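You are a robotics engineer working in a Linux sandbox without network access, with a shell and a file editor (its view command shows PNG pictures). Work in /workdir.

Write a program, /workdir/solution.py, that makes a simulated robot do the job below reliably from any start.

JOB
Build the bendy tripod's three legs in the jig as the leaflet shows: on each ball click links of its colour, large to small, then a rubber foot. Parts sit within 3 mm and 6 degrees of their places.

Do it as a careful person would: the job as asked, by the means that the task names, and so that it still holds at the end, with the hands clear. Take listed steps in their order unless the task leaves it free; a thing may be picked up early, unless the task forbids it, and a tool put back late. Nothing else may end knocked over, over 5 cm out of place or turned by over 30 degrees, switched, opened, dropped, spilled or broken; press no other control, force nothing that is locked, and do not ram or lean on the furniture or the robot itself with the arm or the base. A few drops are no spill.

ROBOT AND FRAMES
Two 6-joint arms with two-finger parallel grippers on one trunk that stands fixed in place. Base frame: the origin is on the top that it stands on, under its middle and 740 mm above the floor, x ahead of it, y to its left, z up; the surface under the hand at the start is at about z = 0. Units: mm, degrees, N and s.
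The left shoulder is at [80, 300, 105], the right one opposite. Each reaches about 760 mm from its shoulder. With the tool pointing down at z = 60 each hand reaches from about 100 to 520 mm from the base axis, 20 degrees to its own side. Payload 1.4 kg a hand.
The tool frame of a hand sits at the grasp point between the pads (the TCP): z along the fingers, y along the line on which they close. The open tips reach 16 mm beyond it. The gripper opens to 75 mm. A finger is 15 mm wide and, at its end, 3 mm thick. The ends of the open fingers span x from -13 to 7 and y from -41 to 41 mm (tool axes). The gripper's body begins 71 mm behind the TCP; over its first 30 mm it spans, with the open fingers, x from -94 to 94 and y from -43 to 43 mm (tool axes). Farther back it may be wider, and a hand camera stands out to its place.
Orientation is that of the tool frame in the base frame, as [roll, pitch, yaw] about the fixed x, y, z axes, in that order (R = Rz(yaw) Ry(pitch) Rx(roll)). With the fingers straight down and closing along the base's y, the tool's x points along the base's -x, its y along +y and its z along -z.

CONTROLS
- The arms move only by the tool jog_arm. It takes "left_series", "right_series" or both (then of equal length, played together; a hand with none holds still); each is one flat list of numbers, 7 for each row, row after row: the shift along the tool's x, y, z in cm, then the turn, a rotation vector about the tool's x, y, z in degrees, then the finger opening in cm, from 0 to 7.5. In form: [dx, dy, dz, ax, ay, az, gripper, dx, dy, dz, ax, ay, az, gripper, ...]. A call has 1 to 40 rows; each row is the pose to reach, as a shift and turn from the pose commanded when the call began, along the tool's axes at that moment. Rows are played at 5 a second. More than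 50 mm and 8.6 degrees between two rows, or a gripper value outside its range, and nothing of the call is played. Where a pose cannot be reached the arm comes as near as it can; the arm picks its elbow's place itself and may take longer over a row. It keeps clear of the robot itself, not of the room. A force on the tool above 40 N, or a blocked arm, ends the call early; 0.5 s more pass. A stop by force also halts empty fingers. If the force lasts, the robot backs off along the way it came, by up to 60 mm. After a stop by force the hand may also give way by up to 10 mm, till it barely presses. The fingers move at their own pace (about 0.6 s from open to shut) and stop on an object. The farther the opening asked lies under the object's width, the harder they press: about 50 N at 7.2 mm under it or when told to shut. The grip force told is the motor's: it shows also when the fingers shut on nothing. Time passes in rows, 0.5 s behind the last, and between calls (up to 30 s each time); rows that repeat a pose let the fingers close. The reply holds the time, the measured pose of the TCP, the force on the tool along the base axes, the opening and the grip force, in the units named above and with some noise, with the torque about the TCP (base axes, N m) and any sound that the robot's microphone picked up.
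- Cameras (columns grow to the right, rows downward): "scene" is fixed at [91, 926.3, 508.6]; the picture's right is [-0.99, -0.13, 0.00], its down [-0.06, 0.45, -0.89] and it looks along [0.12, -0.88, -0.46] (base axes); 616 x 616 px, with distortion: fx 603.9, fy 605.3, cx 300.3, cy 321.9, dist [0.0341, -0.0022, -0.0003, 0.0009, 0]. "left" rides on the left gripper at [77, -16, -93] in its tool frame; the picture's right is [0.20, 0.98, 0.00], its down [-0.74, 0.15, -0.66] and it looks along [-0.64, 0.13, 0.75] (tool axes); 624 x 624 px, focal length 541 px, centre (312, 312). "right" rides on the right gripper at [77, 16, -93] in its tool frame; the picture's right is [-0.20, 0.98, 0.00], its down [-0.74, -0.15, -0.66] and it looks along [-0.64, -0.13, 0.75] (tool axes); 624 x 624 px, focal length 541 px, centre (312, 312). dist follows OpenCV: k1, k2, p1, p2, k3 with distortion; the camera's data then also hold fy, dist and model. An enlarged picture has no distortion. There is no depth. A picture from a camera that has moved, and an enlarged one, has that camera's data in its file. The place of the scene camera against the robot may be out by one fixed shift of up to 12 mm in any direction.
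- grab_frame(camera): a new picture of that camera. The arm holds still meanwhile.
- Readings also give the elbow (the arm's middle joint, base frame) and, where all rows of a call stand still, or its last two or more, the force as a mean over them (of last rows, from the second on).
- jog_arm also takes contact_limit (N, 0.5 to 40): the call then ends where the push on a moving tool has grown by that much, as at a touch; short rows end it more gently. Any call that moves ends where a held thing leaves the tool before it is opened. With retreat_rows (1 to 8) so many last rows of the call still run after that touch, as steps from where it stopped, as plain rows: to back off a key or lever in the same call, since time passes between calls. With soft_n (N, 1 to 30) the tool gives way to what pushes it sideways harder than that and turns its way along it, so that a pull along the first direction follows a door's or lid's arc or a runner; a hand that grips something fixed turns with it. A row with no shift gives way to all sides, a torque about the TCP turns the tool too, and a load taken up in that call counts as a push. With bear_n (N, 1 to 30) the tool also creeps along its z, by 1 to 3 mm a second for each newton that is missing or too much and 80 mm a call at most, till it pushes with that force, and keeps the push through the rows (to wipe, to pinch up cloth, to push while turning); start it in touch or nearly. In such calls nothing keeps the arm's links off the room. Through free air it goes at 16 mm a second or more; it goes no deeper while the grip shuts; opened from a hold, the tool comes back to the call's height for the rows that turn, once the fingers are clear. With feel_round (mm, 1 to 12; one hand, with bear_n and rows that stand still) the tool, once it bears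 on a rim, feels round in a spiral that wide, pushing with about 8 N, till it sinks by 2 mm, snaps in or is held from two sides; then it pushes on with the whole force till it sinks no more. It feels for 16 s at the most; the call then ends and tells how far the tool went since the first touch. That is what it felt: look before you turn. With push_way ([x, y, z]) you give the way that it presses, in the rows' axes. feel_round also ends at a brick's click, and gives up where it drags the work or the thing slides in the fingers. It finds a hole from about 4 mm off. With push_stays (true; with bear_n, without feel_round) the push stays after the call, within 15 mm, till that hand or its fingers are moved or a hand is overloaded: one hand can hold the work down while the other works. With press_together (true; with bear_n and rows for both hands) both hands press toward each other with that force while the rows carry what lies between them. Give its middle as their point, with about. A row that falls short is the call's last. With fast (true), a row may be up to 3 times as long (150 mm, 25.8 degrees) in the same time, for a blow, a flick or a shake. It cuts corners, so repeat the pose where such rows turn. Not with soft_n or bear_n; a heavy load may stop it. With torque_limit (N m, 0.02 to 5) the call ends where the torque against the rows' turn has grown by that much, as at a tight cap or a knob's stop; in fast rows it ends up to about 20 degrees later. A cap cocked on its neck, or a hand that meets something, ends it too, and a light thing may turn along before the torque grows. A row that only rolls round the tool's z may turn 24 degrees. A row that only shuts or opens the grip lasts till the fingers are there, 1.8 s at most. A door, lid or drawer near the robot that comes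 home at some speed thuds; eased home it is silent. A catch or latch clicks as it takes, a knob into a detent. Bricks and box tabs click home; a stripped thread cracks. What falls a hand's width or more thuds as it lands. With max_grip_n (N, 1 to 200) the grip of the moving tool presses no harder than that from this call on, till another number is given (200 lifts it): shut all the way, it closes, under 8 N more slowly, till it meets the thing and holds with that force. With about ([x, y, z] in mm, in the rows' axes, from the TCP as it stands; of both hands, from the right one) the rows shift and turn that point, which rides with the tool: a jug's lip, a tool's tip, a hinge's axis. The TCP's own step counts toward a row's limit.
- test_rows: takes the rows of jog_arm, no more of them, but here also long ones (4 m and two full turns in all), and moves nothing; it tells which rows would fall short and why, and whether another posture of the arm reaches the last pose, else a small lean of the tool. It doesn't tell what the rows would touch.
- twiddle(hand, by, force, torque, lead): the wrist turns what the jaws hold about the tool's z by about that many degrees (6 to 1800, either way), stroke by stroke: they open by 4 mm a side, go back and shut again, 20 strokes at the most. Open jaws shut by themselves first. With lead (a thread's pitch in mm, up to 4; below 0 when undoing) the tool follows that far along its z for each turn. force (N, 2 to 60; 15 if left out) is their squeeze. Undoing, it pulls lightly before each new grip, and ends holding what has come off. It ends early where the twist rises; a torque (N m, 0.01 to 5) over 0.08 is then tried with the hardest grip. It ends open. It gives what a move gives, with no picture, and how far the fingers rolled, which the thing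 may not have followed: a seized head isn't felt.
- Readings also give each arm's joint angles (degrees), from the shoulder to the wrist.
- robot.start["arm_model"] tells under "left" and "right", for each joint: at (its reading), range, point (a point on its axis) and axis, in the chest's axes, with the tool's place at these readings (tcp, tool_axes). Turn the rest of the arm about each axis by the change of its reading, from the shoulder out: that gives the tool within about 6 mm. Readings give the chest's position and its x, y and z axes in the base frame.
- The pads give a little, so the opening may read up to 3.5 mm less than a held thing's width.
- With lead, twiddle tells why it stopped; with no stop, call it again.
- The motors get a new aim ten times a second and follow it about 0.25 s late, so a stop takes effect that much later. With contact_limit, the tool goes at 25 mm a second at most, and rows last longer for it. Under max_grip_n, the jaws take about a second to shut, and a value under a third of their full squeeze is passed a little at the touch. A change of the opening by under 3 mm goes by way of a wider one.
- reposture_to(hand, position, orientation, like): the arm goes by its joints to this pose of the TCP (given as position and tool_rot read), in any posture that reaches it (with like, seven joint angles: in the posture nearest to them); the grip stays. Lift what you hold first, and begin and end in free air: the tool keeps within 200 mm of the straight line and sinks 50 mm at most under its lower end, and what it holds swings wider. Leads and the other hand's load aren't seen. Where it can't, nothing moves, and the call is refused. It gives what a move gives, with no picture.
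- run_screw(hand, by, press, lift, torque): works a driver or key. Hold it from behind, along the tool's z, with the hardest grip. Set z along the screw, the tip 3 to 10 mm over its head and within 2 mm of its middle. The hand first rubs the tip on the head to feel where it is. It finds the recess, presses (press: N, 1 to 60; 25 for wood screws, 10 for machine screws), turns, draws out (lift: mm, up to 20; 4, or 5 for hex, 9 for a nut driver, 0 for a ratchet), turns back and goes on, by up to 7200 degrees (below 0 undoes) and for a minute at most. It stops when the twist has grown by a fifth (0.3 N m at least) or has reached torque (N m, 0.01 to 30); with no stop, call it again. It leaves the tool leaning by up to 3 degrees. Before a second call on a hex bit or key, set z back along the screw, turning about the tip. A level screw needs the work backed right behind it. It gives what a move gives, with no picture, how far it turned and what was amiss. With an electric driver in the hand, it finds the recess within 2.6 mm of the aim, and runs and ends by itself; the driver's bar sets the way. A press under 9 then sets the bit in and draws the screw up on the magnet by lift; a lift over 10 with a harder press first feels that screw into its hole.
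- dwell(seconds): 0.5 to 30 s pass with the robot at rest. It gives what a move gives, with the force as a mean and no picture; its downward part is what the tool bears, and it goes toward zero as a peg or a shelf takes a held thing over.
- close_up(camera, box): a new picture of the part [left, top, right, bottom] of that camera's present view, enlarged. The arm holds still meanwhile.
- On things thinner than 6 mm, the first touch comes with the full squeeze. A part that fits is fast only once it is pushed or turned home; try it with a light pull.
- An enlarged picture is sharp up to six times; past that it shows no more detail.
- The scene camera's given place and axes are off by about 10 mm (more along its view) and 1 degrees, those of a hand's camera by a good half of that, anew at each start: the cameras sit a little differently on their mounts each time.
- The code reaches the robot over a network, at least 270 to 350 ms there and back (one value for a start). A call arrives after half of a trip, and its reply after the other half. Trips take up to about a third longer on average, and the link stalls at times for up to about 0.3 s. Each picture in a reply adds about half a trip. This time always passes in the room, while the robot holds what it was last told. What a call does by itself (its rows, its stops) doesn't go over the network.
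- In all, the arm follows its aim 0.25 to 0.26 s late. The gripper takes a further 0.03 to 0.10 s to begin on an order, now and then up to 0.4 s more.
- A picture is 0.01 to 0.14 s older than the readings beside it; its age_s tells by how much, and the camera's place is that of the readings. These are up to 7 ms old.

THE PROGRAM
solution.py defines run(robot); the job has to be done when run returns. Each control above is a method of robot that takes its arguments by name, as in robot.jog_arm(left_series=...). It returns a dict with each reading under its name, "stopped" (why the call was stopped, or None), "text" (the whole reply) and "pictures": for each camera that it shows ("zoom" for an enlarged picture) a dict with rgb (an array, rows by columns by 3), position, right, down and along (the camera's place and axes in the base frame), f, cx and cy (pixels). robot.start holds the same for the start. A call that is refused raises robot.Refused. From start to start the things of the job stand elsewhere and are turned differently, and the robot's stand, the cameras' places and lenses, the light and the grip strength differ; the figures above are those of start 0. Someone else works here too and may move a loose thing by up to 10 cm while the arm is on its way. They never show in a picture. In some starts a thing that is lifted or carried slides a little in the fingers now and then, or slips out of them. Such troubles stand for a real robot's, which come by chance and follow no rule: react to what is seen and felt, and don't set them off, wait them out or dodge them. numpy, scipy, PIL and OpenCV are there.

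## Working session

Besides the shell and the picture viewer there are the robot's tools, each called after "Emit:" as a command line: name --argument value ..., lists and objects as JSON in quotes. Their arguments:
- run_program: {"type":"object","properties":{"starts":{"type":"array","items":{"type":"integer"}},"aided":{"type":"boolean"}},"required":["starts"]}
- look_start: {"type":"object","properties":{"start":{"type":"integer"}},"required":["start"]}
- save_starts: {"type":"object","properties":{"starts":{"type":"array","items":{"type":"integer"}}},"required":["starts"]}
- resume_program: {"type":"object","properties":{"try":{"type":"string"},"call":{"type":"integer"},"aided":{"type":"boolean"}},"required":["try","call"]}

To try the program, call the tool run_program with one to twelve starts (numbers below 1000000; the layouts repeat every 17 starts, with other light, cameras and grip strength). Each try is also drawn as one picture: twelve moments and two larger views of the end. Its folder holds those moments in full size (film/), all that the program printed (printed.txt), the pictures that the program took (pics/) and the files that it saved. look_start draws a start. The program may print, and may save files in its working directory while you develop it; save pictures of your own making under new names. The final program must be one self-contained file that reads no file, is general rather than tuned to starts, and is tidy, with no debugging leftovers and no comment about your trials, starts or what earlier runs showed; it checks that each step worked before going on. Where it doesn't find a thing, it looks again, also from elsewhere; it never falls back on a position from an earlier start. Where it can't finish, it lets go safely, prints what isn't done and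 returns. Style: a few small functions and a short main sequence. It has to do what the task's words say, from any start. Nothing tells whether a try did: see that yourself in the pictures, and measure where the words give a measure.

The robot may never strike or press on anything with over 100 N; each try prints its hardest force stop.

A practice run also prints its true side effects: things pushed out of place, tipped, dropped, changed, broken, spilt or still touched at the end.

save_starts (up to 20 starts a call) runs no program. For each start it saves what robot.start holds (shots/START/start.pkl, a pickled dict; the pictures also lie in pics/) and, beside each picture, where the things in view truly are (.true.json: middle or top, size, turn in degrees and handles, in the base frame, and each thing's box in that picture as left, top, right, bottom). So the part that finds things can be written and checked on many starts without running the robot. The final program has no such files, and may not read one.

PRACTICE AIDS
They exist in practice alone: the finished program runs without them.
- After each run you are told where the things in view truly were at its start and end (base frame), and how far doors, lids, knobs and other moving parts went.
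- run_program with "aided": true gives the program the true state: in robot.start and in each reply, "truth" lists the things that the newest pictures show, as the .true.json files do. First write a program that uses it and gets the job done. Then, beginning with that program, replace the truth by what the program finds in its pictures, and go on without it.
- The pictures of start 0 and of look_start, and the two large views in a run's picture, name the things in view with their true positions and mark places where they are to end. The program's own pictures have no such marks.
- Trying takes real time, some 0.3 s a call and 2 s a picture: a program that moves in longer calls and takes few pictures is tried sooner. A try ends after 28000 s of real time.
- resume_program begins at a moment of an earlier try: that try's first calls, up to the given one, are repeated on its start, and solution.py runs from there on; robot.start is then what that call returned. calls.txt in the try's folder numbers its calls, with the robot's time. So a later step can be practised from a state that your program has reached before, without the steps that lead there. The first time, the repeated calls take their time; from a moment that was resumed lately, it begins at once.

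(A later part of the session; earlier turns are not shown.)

```bash
cd /workdir && ls -la . src dev runs | head -120 && wc -l src/*.py
```

```text
.:
total 96
drwxr-xr-x  9 agent agent  4096 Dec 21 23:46 .
drwxr-xr-x 22 root  root   4096 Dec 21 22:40 ..
drwxr-xr-x  2 agent agent  4096 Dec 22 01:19 __pycache__
drwxr-xr-x  2 agent agent  4096 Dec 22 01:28 dev
-rw-r--r--  1 agent agent   759 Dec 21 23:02 kin0.py
-rw-r--r--  1 agent agent   677 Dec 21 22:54 lay.py
drwxr-xr-x  2 agent agent  4096 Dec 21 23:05 pics
drwxr-xr-x 34 agent agent  4096 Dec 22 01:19 runs
drwxr-xr-x 19 agent agent  4096 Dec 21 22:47 shots
-rw-r--r--  1 agent agent 47108 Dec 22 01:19 solution.py
drwxr-xr-x  2 agent agent  4096 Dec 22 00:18 src
drwxr-xr-x  3 agent agent  4096 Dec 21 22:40 start0

dev:
total 200
drwxr-xr-x 2 agent agent 4096 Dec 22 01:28 .
drwxr-xr-x 9 agent agent 4096 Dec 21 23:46 ..
-rw-r--r-- 1 agent agent   53 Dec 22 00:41 all.sh
-rw-r--r-- 1 agent agent 4163 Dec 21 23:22 ba.py
-rw-r--r-- 1 agent agent 4185 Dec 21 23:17 base.py
-rw-r--r-- 1 agent agent 2890 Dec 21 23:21 cal.py
-rw-r--r-- 1 agent agent  887 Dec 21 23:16 col.py
-rw-r--r-- 1 agent agent  757 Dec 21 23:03 e1.py
-rw-r--r-- 1 agent agent  623 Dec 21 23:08 e2.py
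-rw-r--r-- 1 agent agent  281 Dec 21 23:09 e3.py
-rw-r--r-- 1 agent agent 1286 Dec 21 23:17 e4.py
-rw-r--r-- 1 agent agent  621 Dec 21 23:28 e5.py
-rw-r--r-- 1 agent agent  791 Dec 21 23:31 e6.py
-rw-r--r-- 1 agent agent 1696 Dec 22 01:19 e7.py
-rw-r--r-- 1 agent agent  354 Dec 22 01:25 ed.py
-rw-r--r-- 1 agent agent 4985 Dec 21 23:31 exp.py
-rw-r--r-- 1 agent agent 1408 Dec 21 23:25 fing.py
-rw-r--r-- 1 agent agent  476 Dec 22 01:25 held.py
-rw-r--r-- 1 agent agent 4396 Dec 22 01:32 hook.py
-rw-r--r-- 1 agent agent 1742 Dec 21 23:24 jm.py
-rw-r--r-- 1 agent agent 1955 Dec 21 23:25 jm2.py
-rw-r--r-- 1 agent agent   71 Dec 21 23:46 mk.sh
-rw-r--r-- 1 agent agent  682 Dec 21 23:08 mont.py
-rw-r--r-- 1 agent agent 2900 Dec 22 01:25 off.py
-rw-r--r-- 1 agent agent 1320 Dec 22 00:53 ov.py
-rw-r--r-- 1 agent agent 2297 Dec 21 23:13 prof.py
-rw-r--r-- 1 agent agent  764 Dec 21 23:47 survey_only.py
-rw-r--r-- 1 agent agent 1911 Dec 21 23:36 t.py
-rw-r--r-- 1 agent agent 1719 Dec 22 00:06 t_ba.py
-rw-r--r-- 1 agent agent 1234 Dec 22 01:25 t_held.py
-rw-r--r-- 1 agent agent  983 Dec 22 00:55 t_jog.py
-rw-r--r-- 1 agent agent 2064 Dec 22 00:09 t_model.py
-rw-r--r-- 1 agent agent 3470 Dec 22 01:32 t_plan.py
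-rw-r--r-- 1 agent agent 2402 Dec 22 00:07 t_pnp.py
-rw-r--r-- 1 agent agent  654 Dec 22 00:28 t_probe.py
-rw-r--r-- 1 agent agent 1151 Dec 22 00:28 t_probe2.py
-rw-r--r-- 1 agent agent 1501 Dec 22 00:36 t_probe3.py
-rw-r--r-- 1 agent agent 1177 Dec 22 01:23 t_probe4.py
-rw-r--r-- 1 agent agent 1424 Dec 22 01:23 t_probe5.py
-rw-r--r-- 1 agent agent 1684 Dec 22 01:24 t_probe6.py
-rw-r--r-- 1 agent agent 1025 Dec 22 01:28 t_seat.py
-rw-r--r-- 1 agent agent  989 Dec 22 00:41 t_stock.py
-rw-r--r-- 1 agent agent 1643 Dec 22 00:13 t_survey.py
-rw-r--r-- 1 agent agent 1556 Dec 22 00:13 t_tone.py
-rw-r--r-- 1 agent agent 1518 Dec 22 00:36 t_why.py
-rw-r--r-- 1 agent agent 3816 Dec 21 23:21 vis.py

runs:
total 136
drwxr-xr-x 34 agent agent 4096 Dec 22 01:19 .
drwxr-xr-x  9 agent agent 4096 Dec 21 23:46 ..
drwxr-xr-x  3 agent agent 4096 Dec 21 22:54 002_start9
drwxr-xr-x  4 agent agent 4096 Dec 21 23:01 003_start9
drwxr-xr-x  4 agent agent 4096 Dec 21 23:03 004_start9
drwxr-xr-x  4 agent agent 4096 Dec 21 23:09 005_start5
drwxr-xr-x  4 agent agent 4096 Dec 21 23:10 006_start15
drwxr-xr-x  4 agent agent 4096 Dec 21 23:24 007_start1
drwxr-xr-x  4 agent agent 4096 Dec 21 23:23 007_start12
drwxr-xr-x  4 agent agent 4096 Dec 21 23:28 008_start1
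drwxr-xr-x  4 agent agent 4096 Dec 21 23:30 009_start1
drwxr-xr-x  4 agent agent 4096 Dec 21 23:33 010_start1
drwxr-xr-x  4 agent agent 4096 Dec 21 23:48 011_start0
drwxr-xr-x  4 agent agent 4096 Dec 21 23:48 011_start14
drwxr-xr-x  4 agent agent 4096 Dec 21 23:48 011_start15
drwxr-xr-x  4 agent agent 4096 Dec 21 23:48 011_start3
drwxr-xr-x  4 agent agent 4096 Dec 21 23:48 011_start5
drwxr-xr-x  4 agent agent 4096 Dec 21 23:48 011_start7
drwxr-xr-x  4 agent agent 4096 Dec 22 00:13 012_start15
drwxr-xr-x  4 agent agent 4096 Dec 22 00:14 013_start0
drwxr-xr-x  4 agent agent 4096 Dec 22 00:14 013_start14
drwxr-xr-x  4 agent agent 4096 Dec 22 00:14 013_start3
drwxr-xr-x  4 agent agent 4096 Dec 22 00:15 013_start7
drwxr-xr-x  4 agent agent 4096 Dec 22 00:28 014_start1
drwxr-xr-x  4 agent agent 4096 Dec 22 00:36 015_start4
drwxr-xr-x  4 agent agent 4096 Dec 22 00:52 016_start1
drwxr-xr-x  4 agent agent 4096 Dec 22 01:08 017_start0
drwxr-xr-x  4 agent agent 4096 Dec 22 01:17 017_start1
drwxr-xr-x  4 agent agent 4096 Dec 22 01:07 017_start15
drwxr-xr-x  4 agent agent 4096 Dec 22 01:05 017_start2
drwxr-xr-x  4 agent agent 4096 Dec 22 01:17 017_start4
drwxr-xr-x  4 agent agent 4096 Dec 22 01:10 017_start7
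drwxr-xr-x  4 agent agent 4096 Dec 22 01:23 018_start1
drwxr-xr-x  4 agent agent 4096 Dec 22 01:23 018_start2

src:
total 80
drwxr-xr-x 2 agent agent  4096 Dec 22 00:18 .
drwxr-xr-x 9 agent agent  4096 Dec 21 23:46 ..
-rw-r--r-- 1 agent agent 12328 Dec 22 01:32 a_head.py
-rw-r--r-- 1 agent agent 14377 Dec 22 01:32 b_vision.py
-rw-r--r-- 1 agent agent 12771 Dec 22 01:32 c_bench.py
-rw-r--r-- 1 agent agent  9799 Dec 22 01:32 d_plan.py
-rw-r--r-- 1 agent agent 11878 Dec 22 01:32 e_steps.py
  291 src/a_head.py
  269 src/b_vision.py
  239 src/c_bench.py
  177 src/d_plan.py
  273 src/e_steps.py
 1249 total
```

```bash
cd /workdir && cat src/a_head.py src/b_vision.py
```

```text
"""Builds the bendy tripod's three legs: on each ball its three links, large to small, then a rubber foot.

The hand cameras survey the table and calibrate the arms on what they see. Each part is then
picked, measured in the fingers, lined up with its ball in one picture and pressed till it snaps.
Lengths are in mm, angles in degrees, places in the base frame.
"""
import copy
import itertools
from collections import Counter, namedtuple

import cv2
import numpy as np
from scipy.optimize import least_squares
from scipy.sparse.csgraph import dijkstra
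from scipy.spatial.transform import Rotation

UP = np.array([0., 0., 1.])
KINDS = ('large', 'medium', 'small', 'foot')
STUD_TURN = {'orange': 0, 'teal': 120, 'white': 240}
STUD_RADIUS = 31.0
SEAT = {'stud': 0.0, 'large': 67.9, 'medium': 110.3, 'small': 148.4, 'foot': 182.7}

# Every piece is round: (radius, height) of its body's corners, and of the ball on top.
BODY = {'stud': [(16.0, 57.6), (16.5, 59.7)],
        'large': [(15.6, 0), (16.2, 1.5), (16.2, 16.3), (15.2, 20.5), (5.7, 36.6)],
        'medium': [(13.7, 0), (14.3, 1.2), (14.3, 16.0), (13.5, 19.4), (5.1, 33.4)],
        'small': [(11.4, 0), (12.2, 1.0), (12.3, 16.0), (11.5, 20.0), (3.9, 31.3)],
        'foot': [(11.8, 0), (12.4, 1.8), (12.5, 13.4), (11.4, 21.8), (8.7, 26.5), (4.5, 29.2), (0.1, 29.8)]}
BALL = {'stud': (11.35, 70.8), 'large': (9.7, 45.3), 'medium': (8.2, 41.2), 'small': (6.85, 37.2)}
WIDTH = {'large': 32.0, 'medium': 28.0, 'small': 24.0, 'foot': 24.0}
WAIST = 11.0

Piece = namedtuple('Piece', 'kind colour base axis')


class Setback(Exception):
    """A step did not work; the message says why."""


# ---------------------------------------------------------------- geometry

def unit(v):
    return v / np.linalg.norm(v, axis=-1, keepdims=True)


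def heading(azimuth):
    a = np.radians(azimuth)
    return np.stack([np.cos(a), np.sin(a), 0 * a], -1)


def azimuth_of(v):
    return np.degrees(np.arctan2(v[..., 1], v[..., 0]))


def wrapped(angle):
    return (angle + 180) % 360 - 180


def turned(rotvec):
    return Rotation.from_rotvec(rotvec, degrees=True).as_matrix()


def rotvec_of(matrix):
    return Rotation.from_matrix(matrix).as_rotvec(degrees=True)


def leaning(azimuth, tilt):
    """Tool axes for fingers that point down and lean by tilt toward the azimuth."""
    angles = np.stack(np.broadcast_arrays(azimuth, 180 - np.asarray(tilt)), -1)
    return Rotation.from_euler('ZY', angles, degrees=True).as_matrix()


def carried(piece, shift, axes):
    return piece._replace(base=shift + axes @ piece.base, axis=axes @ piece.axis)


def middle(piece):
    return piece.base + piece.axis * (66 if piece.kind == 'stud' else 16)


def waist(piece):
    return piece.base + WAIST * piece.axis


def upright(piece):
    return piece.axis[2] > .8


def lowest(piece):
    """Height of the piece's lowest point."""
    rise = piece.axis[2]
    heights = [h * rise - r * np.sqrt(max(1 - rise ** 2, 0)) for r, h in BODY[piece.kind]]
    return piece.base[2] + min(heights + [BALL[piece.kind][1] * rise - BALL[piece.kind][0]] if piece.kind in BALL else heights)


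def lying(piece, spot, azimuth):
    """The piece on its side, with its waist over a spot of the table and its top toward the azimuth."""
    axis = unit(heading(azimuth) - (.1 if piece.kind in BALL else 0) * UP)
    piece = piece._replace(base=spot * (1, 1, 0) - WAIST * axis, axis=axis)
    return piece._replace(base=piece.base - lowest(piece) * UP)


def name(piece):
    return 'rubber foot' if piece.kind == 'foot' else f'{piece.kind} {piece.colour} link'


# ---------------------------------------------------------------- the arms

UPPER_ARM, FOREARM, WRIST, TOOL = 264.05, 252.2, 74.0, np.array([44., 0., 165.])
LOWEST, HIGHEST = np.array([-130, -80, 42, -85, -82, -114]), np.array([130, 110, 168, 85, 82, 114])
# Outline of a finger: tool z, x of its back edge, thickness. Its front edge lies at x = 6.
FINGER = np.array([(16, -7, 3), (8, -13, 4), (0, -20, 5.5), (-8, -27, 7), (-14, -33, 9.5), (-20, -38, 12),
                   (-27, -44, 14), (-34, -49, 16), (-42, -55, 18.5), (-52, -74, 21), (-62, -94, 24)])
# An arm's errors: joint zeros, sag, the camera's shift and turn on its mount, the TCP's shift at the start.
ERROR_USUAL = np.repeat([0, .4, 0], [6, 4, 9])
ERROR_SIZE = np.repeat([.9, 3., .25, 6., .5, 2.5], [3, 3, 4, 3, 3, 3])


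def forward(foot, q):
    """TCP, tool axes and the places of shoulder, elbow and both wrist joints, for rows of joint angles."""
    out = heading(q[..., 0])
    pitch = q[..., 1:4].sum(-1) - 180
    joints = [foot + 20 * out + 105 * UP]
    for length, lean in ((UPPER_ARM, q[..., 1]), (FOREARM, q[..., 1] + q[..., 2] - 13.75), (WRIST, pitch + 180)):
        lean = np.radians(lean)[..., None]
        joints.append(joints[-1] + length * (np.sin(lean) * out + np.cos(lean) * UP))
    swing = Rotation.from_euler('ZYX', np.stack([q[..., 0], pitch, q[..., 4]], -1), degrees=True).as_matrix()
    axes = swing @ leaning(-q[..., 5], 0)
    return joints[-1] + axes @ TOOL, axes, joints


def inverse(foot, tcp, axes):
    """Joint angles for rows of tool poses; NaN where a pose is too far away."""
    wrist = tcp - axes @ TOOL - foot
    swing = azimuth_of(wrist)
    out, side = heading(swing), heading(swing + 90)
    x, z = axes[..., 0], axes[..., 2]
    pitch = np.arctan2(-(z * out).sum(-1), -z[..., 2])
    r = (wrist * out).sum(-1) - 20 + WRIST * np.sin(pitch)
    h = wrist[..., 2] - 105 + WRIST * np.cos(pitch)
    span = np.hypot(r, h)
    with np.errstate(invalid='ignore'):
        upper = np.arctan2(r, h) - np.arccos((UPPER_ARM ** 2 + span ** 2 - FOREARM ** 2) / (2 * UPPER_ARM * span))
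    fore = np.degrees(np.arctan2(r - UPPER_ARM * np.sin(upper), h - UPPER_ARM * np.cos(upper))) % 360 + 13.75
    level = unit(np.cross(side, z))
    roll = np.arctan2((np.cross(level, x) * z).sum(-1), (level * x).sum(-1))
    upper, pitch, bend, roll = np.degrees([upper, pitch, np.arcsin((z * side).sum(-1)), roll])
    return np.stack([swing, upper, fore - upper, 180 + pitch - fore, bend, roll], -1)


def joint_error(q, errors):
    """How far the joints truly stand from their readings: wrong zeros, and sag under the arm's weight."""
    upper, fore, hand, bend = np.sin(np.radians([q[..., 1], q[..., 1] + q[..., 2] - 13.75,
                                                 q[..., 1:4].sum(-1), q[..., 4]]))
    sag = np.stack([0 * upper, (upper + fore) * errors[6], fore * errors[7], hand * errors[8],
                    bend * errors[9], 0 * upper], -1)
    return errors[:6] + sag


def given_camera(picture):
    axes = np.transpose([picture['right'], picture['down'], picture['along']])
    return np.array(picture['position']), Rotation.from_matrix(axes).as_matrix()


class Arm:
    """One arm with its gripper and camera. Poses and joint angles are true ones, unless called read."""

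    def __init__(self, robot, side):
        self.robot, self.side = robot, side
        self.sign = 1 if side == 'left' else -1
        self.foot = np.array([60., 300. * self.sign, 0.])
        self.parked = self.mirrored((35, -28, 102, 80, 0, 0))
        self.opening, self.held, self.sounds = 75., None, []
        self.fingertips, self.table_tone = [], None
        self.note(robot.start)
        self.start_q = self.read_q
        self.set_errors(ERROR_USUAL)
        (tcp, axes), (place, turn) = self.read_pose, given_camera(robot.start['pictures'][side])
        self.given_mount = axes.T @ (place - tcp), axes.T @ turn

    def mirrored(self, q):
        """This arm's joint angles for a posture of the left arm."""
        return np.array(q, float) * (self.sign, 1, 1, 1, self.sign, self.sign)

    def heard(self, sound):
        return any(sound in line for line in self.sounds)

    def note(self, reply):
        self.read_pose = (np.array(reply[self.side + '_position']),
                          Rotation.from_euler('xyz', reply[self.side + '_tool_rot'], degrees=True).as_matrix())
        self.width = reply[self.side + '_gripper_width']
        self.sounds += [line for line in reply['text'].splitlines() if line.startswith('heard')]

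    @property
    def read_q(self):
        return inverse(self.foot, *self.read_pose)

    @property
    def q(self):
        return self.read_q + joint_error(self.read_q, self.errors)

    @property
    def pose(self):
        return forward(self.base, self.q)[:2]

    def set_errors(self, errors):
        self.errors, self.base = errors, self.base_for(errors)

    def base_for(self, errors):
        """Where the arm's foot must be taken to stand: the readings are nearly right at the start pose."""
        read, true = forward(self.foot, np.array([self.start_q, self.start_q + errors[:6]]))[0]
        return self.foot + read - true + errors[16:19]

    def reading_at(self, q):
        return q - joint_error(q - self.errors[:6], self.errors)

    def leeway(self, q):
        """How far the joints stay from their ends."""
        read = self.reading_at(q)
        return np.nan_to_num(np.minimum(read - LOWEST, HIGHEST - read).min(-1), nan=-1)

    def joints_for(self, tcp, axes):
        q = inverse(self.base, tcp, axes)
        if np.isnan(q).any():
            raise Setback(f'a pose is too far for the {self.side} arm')
        return q

    def mount(self, errors):
        return self.given_mount[0] + errors[10:13], turned(errors[13:16]) @ self.given_mount[1]

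    def camera(self, read_q, errors):
        tcp, axes, _ = forward(self.base_for(errors), read_q + joint_error(read_q, errors))
        place, turn = self.mount(errors)
        return tcp + axes @ place, axes @ turn

    def look(self):
        picture = self.robot.grab_frame(camera=self.side)['pictures'][self.side]
        place, turn = given_camera(picture)
        axes = turn @ self.given_mount[1].T
        self.read_pose = place - axes @ self.given_mount[0], axes
        return View(self, picture)

    def play(self, rows):
        """Plays rows of shift and turn along the tool's axes."""
        series = [float(v) for row in rows for v in (*row[:3] / 10, *row[3:], self.opening / 10)]
        reply = self.robot.jog_arm(**{self.side + '_series': series})
        self.note(reply)
        if self.held and self.width < WIDTH[self.held.kind] - 6:
            lost, self.held = self.held, None
            raise Setback(f'the {name(lost)} slipped out')
        if reply['stopped']:
            raise Setback(f"the {self.side} arm was stopped: {reply['stopped']}")

    def follow(self, path, pace=1.):
        """Moves along a dense path of joint angles that begins where the arm is."""
        tcps, axes, _ = forward(self.foot, self.reading_at(path))
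        steps = np.maximum(np.linalg.norm(np.diff(tcps, axis=0), axis=1) / 36,
                           np.linalg.norm(rotvec_of(axes[1:] @ axes[:-1].transpose(0, 2, 1)), axis=1) / 6.2)
        done = np.cumsum(steps) / pace
        count = int(done[-1]) + 1
        marks = np.searchsorted(done, np.linspace(0, done[-1], count + 1)[1:]) + 1
        for part in np.array_split(marks, (count + 24) // 25):
            tcp, now = self.read_pose
            self.play(np.c_[(tcps[part] - tcp) @ now, rotvec_of(now.T @ axes[part])])

    def swing_to(self, q):
        self.follow(np.linspace(self.q, q, 300))

    def slide_to(self, tcp, axes, within=None, pace=.5):
        """Moves the tool in a straight line; with a tolerance, corrects till it has truly got there."""
        for gain in (1, .8, .7, .6, .6, .6):
            here, now = self.pose
            share = np.linspace(0, gain, 100)[:, None]
            self.follow(self.joints_for(here + share * (tcp - here), turned(share * rotvec_of(axes @ now.T)) @ now), pace)
            here, now = self.pose
            miss = max(np.linalg.norm((tcp - here) * (1, 1, .7)), np.linalg.norm(rotvec_of(axes @ now.T)))
            if within is None or miss < within:
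                return
        if miss > within + 3:
            raise Setback(f'the {self.side} arm fell short')

    def nudge(self, shift, rotvec=(0, 0, 0)):
        axes = self.pose[1]
        count = int(np.linalg.norm(shift) / 15) + 1
        self.play(np.linspace(np.zeros(6), np.r_[shift @ axes, rotvec @ axes], count + 1)[1:])

    def set_fingers(self, opening):
        self.opening = opening
        self.play(np.zeros((2, 6)))


# ---------------------------------------------------------------- seeing

RING = heading(np.arange(0., 360., 5.))[:, :2]
Fit = namedtuple('Fit', 'pieces support shown')


def ramp(x, none, full):
    return np.clip((x - none) / (full - none), 0, 1).astype(np.float32)


def probe(image, pixels):
    return cv2.remap(image, pixels.astype(np.float32), None, cv2.INTER_LINEAR, borderMode=cv2.BORDER_REPLICATE)


def cover(mask, corners, margin=2):
    polygon = cv2.convexHull(np.clip(corners, -3000, 3000).round().astype(np.int32))
    cv2.fillConvexPoly(mask, polygon, 1)
    cv2.polylines(mask, [polygon], True, 1, 2 * margin)


class View:
    """A hand camera's picture, with how much each pixel looks like each colour, judged against the table's."""

    def __init__(self, arm, picture):
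        self.arm, self.read_q, self.width = arm, arm.read_q, arm.width
        self.focal, self.centre = picture['f'], np.array([picture['cx'], picture['cy']]) - .5
        self.image = cv2.GaussianBlur(picture['rgb'].astype(np.float32), (0, 0), .8)
        log = np.log(self.image + 6)
        self.detail = log - cv2.GaussianBlur(log, (0, 0), 3)
        red, green, blue = cv2.split(log)
        tone = np.dstack([red - green, blue - green, green])
        if arm.table_tone is None:
            greenish = tone[(abs(tone[..., 0] + .12) < .18) & (green > 4.2)]
            arm.table_tone = np.median(greenish[abs(greenish[:, 0] - np.percentile(greenish[:, 0], 30)) < .03], 0)
        tone = tone - arm.table_tone
        near = (abs(tone) < (.06, .1, 1)).all(2)
        red, blue, light = cv2.split(tone - np.median(tone[near], 0) if near.mean() > .05 else tone)
        table = ramp(abs(red), .08, .05) * ramp(abs(blue), .13, .08) * ramp(light, -1.2, -.9)
        bright = np.maximum(ramp(light, -.5, -.3), ramp(blue, .12, .08) * ramp(light, -1.2, -.9))
        self.share = {'table': table, 'orange': ramp(red, .5, .75), 'teal': ramp(red, -.15, -.4),
                      'white': ramp(red, .05, .1) * ramp(red, .4, .28) * ramp(blue, -.25, -.12) * bright,
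                      'black': ramp(light, -1.1, -1.5) * ramp(abs(red - .1), .45, .3),
                      'disc': ramp(light, -.2, -.4) * ramp(abs(red - .15), .3, .2) * (1 - table)}
        self.aim()

    def aim(self):
        """Places the camera by the arm's present calibration, and masks what the hand hides."""
        self.place, self.axes = self.arm.camera(self.read_q, self.arm.errors)
        self.blind = np.zeros(self.image.shape[:2], np.uint8)
        hand = self.from_tool()
        for sign, section in itertools.product((-1, 1), (FINGER[:4], FINGER[3:9], FINGER[8:])):
            cover(self.blind, hand.project(np.array([(x, sign * (self.width / 2 + y), z) for z, back, thick in section
                                                     for x in (back, 6) for y in (0, thick)])), 3)
        cover(self.blind, hand.project(np.array(list(itertools.product((-94, 7), (-70, 70), (-62, -80))))), 3)
        return self

    def from_tool(self):
        """The same picture in the tool's frame, for what is between the fingers."""
        view = copy.copy(self)
        view.place, view.axes = self.arm.mount(self.arm.errors)
        view.blind = np.zeros_like(self.blind)
        return view

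    def hide(self, pieces):
        """The same picture with these pieces masked."""
        view = copy.copy(self)
        view.blind = self.blind.copy()
        for piece in pieces:
            if (middle(piece) - self.place) @ self.axes[:, 2] > 40:
                for polygon in outline(self, piece)[2]:
                    cover(view.blind, polygon, 3)
        return view

    def project(self, points):
        seen = (points - self.place) @ self.axes
        return self.centre + self.focal * seen[..., :2] / np.maximum(seen[..., 2:], 1)

    def scale(self, point):
        return self.focal / max((point - self.place) @ self.axes[:, 2], 1)

    def at_height(self, pixel, z):
        ray = self.axes @ np.r_[(pixel - self.centre) / self.focal, 1]
        return self.place + ray * (z - self.place[2]) / min(ray[2], -1e-3)

    def shows(self, pixels, blind=None):
        blind = self.blind if blind is None else blind
        column, row = np.clip(pixels, 0, len(blind) - 1).astype(int).T
        return ((pixels > 4) & (pixels < len(blind) - 5)).all(-1) & (blind[row, column] == 0)


def across(axis):
    """Two unit vectors at right angles to the axis and to each other."""
    return np.linalg.svd(axis[None])[2][1:]


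def silhouette(view, points):
    """Evenly spread points on the edge of a convex body's picture, their outward normals and the corners."""
    pixels = view.project(points)
    order = cv2.convexHull(pixels.astype(np.float32), returnPoints=False)[:, 0]
    order = np.r_[order, order[0]]
    sides = np.diff(pixels[order], axis=0)
    along = np.r_[0, np.cumsum(np.hypot(*sides.T) + 1e-9)]
    marks = np.linspace(1e-10, along[-1], int(np.clip(along[-1] / 3, 12, 120)), endpoint=False)
    normals = unit(sides[np.searchsorted(along, marks) - 1, ::-1] * (1, -1) + 1e-9)
    return np.transpose([np.interp(marks, along, c) for c in points[order].T]), normals, pixels[order]


def outline(view, piece):
    ring = RING @ across(piece.axis)
    shapes = [silhouette(view, np.vstack([piece.base + h * piece.axis + r * ring for r, h in BODY[piece.kind]]))]
    if piece.kind not in BALL:
        return shapes[0][0], shapes[0][1], [shapes[0][2]]
    radius, height = BALL[piece.kind]
    sight = piece.base + height * piece.axis - view.place
    nearer = min(radius ** 2 / (sight @ sight), .9)
    shapes.append(silhouette(view, view.place + (1 - nearer) * sight
                             + radius * np.sqrt(1 - nearer) * RING @ across(unit(sight))))
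    outer = [(view.project(mine[0]) @ other[1].T - (view.project(other[0]) * other[1]).sum(1)).max(1) > 2
             for mine, other in (shapes, shapes[::-1])]
    points, normals = (np.vstack([shape[i][keep] for shape, keep in zip(shapes, outer)]) for i in (0, 1))
    return points, normals, [shape[2] for shape in shapes]


def in_front(view, piece, others):
    distance = np.linalg.norm(middle(piece) - view.place)
    return [other for other in others if np.linalg.norm(middle(other) - view.place) < distance]


def visible_outlines(view, pieces):
    """For each piece the points and normals of its outline that nothing hides, and which share of it they are."""
    blind, result = view.blind.copy(), [None] * len(pieces)
    for i in np.argsort([np.linalg.norm(middle(piece) - view.place) for piece in pieces]):
        points, normals, polygons = outline(view, pieces[i])
        seen = view.shows(view.project(points), blind)
        result[i] = points[seen], normals[seen], seen.sum() / max(len(seen), 1)
        for polygon in polygons:
            cover(blind, polygon)
    return result


def edge_likeness(view, colour, pixels, normals):
    step = np.linalg.norm(probe(view.detail, pixels + normals) - probe(view.detail, pixels - normals), axis=-1)
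    inner, outer = (probe(view.share[colour], pixels + side * normals) for side in (-2.5, 2.5))
    return step / (step + .08) * np.maximum(.4 + inner - .7 * outer, .15)


def edge_offsets(view, colour, pixels, normals, reach):
    """How far along each normal the likeliest edge lies, and how good an edge it is."""
    offsets = np.arange(-reach - 1.5, reach + 1.6, .5)
    line = pixels[:, None] + offsets[:, None] * normals[:, None]
    values = probe(view.image, line)
    slope = np.linalg.norm(values[:, 4:] - values[:, :-4], axis=2)
    before, here, after = slope[:, :-2], slope[:, 1:-1], slope[:, 2:]
    likeness = edge_likeness(view, colour, line[:, 3:-3], normals[:, None]) * (here >= np.maximum(before, after))
    best = np.arange(len(pixels)), (likeness * (1 - .5 * (offsets[3:-3] / reach) ** 2)).argmax(1)
    peak = .25 * (before - after)[best] / np.minimum((before + after - 2 * here)[best], -1e-6)
    return offsets[3:-3][best[1]] + np.clip(peak, -.25, .25), likeness[best]


def best_shift(view, pieces, pivot, search):
    """The shift across the line of sight, of at most search, that puts most of the outlines on edges."""
    scale = view.scale(pivot)
    steps = np.linspace(-1, 1, 2 * int(min(search * scale / 2, 20)) + 3) * search * scale
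    shifts = np.array(list(itertools.product(steps, steps)))
    score = -1e-6 * np.hypot(*shifts.T)
    for piece, (points, normals, _) in zip(pieces, visible_outlines(view, pieces)):
        if len(points):
            score += edge_likeness(view, piece.colour, view.project(points[::2])[:, None] + shifts,
                                   normals[::2, None]).sum(0)
    return view.axes[:, :2] @ shifts[score.argmax()] / scale


def fit(view, pieces, spread, search=0., play=2.):
    """Moves the pieces, as one body, till their outlines lie on the picture's edges.

    spread is the likely error of their pose (three shifts, three turns), search how far off it may be
    at worst, play how far an outline may still be from its edge after the search.
    """
    pivot = np.mean([middle(piece) for piece in pieces], 0)
    stiffness = 1 / np.square(spread)
    x = np.r_[best_shift(view, pieces, pivot, search) if search else np.zeros(3), 0, 0, 0]
    fine = max(1.5, .7 * view.scale(pivot))
    for reach in np.geomspace(np.clip(play * view.scale(pivot), 1.5 * fine, 20), fine + .5, 5).round():
        turn = turned(x[3:])
        moved = [carried(piece, pivot + x[:3] - turn @ pivot, turn) for piece in pieces]
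        outlines = visible_outlines(view, moved)
        edges = [edge_offsets(view, piece.colour, view.project(points), normals, reach) if len(points) else ([], [])
                 for piece, (points, normals, _) in zip(moved, outlines)]
        points, normals = (np.vstack([o[i] for o in outlines]) for i in (0, 1))
        offsets, likeness = (np.concatenate([e[i] for e in edges]) for i in (0, 1))
        seen = (points - view.place) @ view.axes
        pull = np.c_[normals, -(normals * seen[:, :2]).sum(1) / seen[:, 2]] @ view.axes.T * view.focal / seen[:, 2:]
        slopes = np.c_[pull, np.radians(np.cross(points - pivot - x[:3], pull))]
        step = np.zeros(6)
        for _ in range(4):
            weight = ramp(likeness, .03, .3) / (1 + ((offsets - slopes @ step) / (reach / 4)) ** 2)
            step = np.linalg.solve(slopes.T * weight @ slopes + np.diag(stiffness),
                                   slopes.T @ (weight * offsets) - stiffness * x)
        x = x + step
    turn = turned(x[3:])
    return Fit([carried(piece, pivot + x[:3] - turn @ pivot, turn) for piece in pieces],
               [(ramp(np.array(good), .05, .2) * ramp(np.abs(off), fine, fine / 2)).sum() / max(len(off), 1) for off, good in edges],
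               [o[2] for o in outlines])


def filled(view, piece):
    """How well the picture shows the piece's colour just inside its outline."""
    points, normals, _ = visible_outlines(view, [piece])[0]
    inside = view.project(points) - 2.5 * view.scale(middle(piece)) * normals
    return probe(view.share[piece.colour], inside[None]).mean()


def blobs(view):
    """The round patches of a part's size: colour, pixel, and whether the table or the head's disc surrounds them."""
    found = []
    for colour in (*STUD_TURN, 'black'):
        mask = cv2.morphologyEx((view.share[colour] > .5).astype(np.uint8), cv2.MORPH_CLOSE, np.ones((3, 3)))
        _, labels, sizes, _ = cv2.connectedComponentsWithStats(1 - mask, connectivity=4)
        mask[sizes[labels, cv2.CC_STAT_AREA] < 250] = 1
        depth = cv2.distanceTransform(mask & (1 - view.blind), cv2.DIST_L2, 5)
        rows, columns = np.nonzero((depth > 5) & (depth == cv2.dilate(depth, np.ones((15, 15)))))
        taken = []
        for radius, *pixel in sorted(zip(depth[rows, columns], columns, rows), reverse=True):
            if any(np.hypot(*(other - pixel)) < 1.5 * size for other, size in taken):
                continue
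            pixel = np.array(pixel)
            taken.append((pixel, radius))
            place = view.at_height(pixel, 13)
            around = pixel + (1.25 * radius + 4) * RING
            around = around[view.shows(around)]
            if 7 < radius / view.scale(place) < 22 and np.linalg.norm(place - view.place) < 800 and len(around) > 30:
                found += [(colour, pixel, ground) for ground in ('table', 'disc')
                          if probe(view.share[ground], around[None]).mean() > .35]
    return found


def standing_pieces(view, doubt=6.):
    """The upright parts and the studs in a picture, with scores; doubt is the likely error of the camera's height."""
    found = []
    for colour, pixel, ground in blobs(view):
        kinds = {'table': KINDS[:3], 'disc': ('stud',)} if colour != 'black' else {'table': ('foot',), 'disc': ()}
        guesses = []
        for kind in kinds[ground]:
            piece = Piece(kind, colour, np.zeros(3), UP)
            piece = piece._replace(base=view.at_height(pixel, middle(piece)[2] - 3) * (1, 1, 0))
            (piece,), (support,), (shown,) = fit(view, [piece], (30, 30, doubt, .3, .3, .3), search=7, play=3)
            if shown > .55 and filled(view, piece) > .6:
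                guesses.append((support - .3 * (1 - shown) - .03 * (piece.base[2] / doubt) ** 2, piece))
        found += [max(guesses, key=lambda guess: guess[0])] if guesses else []
    return [(score, piece) for score, piece in found if score > .55]


def find_fingertips(views):
    """Pairs of a fingertip's place on the tool and its direction from the camera, from pictures with one opening."""
    hand = views[0].from_tool()
    steady = np.percentile([view.image.mean(2) for view in views], 75, axis=0)
    pairs = []
    for sign in (-1, 1) if hand.width > 20 else (0,):
        tip = np.array([5.5, sign * (hand.width / 2 + 1.2), 15.3])
        left, top = np.maximum(hand.project(tip).astype(int) - 70, 0)
        window = steady[top:top + 150, left:left + 140]
        dark = (window < np.percentile(window, [5, 70]).mean()).astype(np.uint8)
        _, labels, sizes, _ = cv2.connectedComponentsWithStats(dark)
        rows, columns = np.nonzero(labels == 1 + sizes[1:, cv2.CC_STAT_AREA].argmax())
        pixel = np.array([left + columns[rows < rows.min() + 3].mean(), top + rows.min() - .5])
        pairs.append((tip, (pixel - hand.centre) / hand.focal))
    return pairs
```

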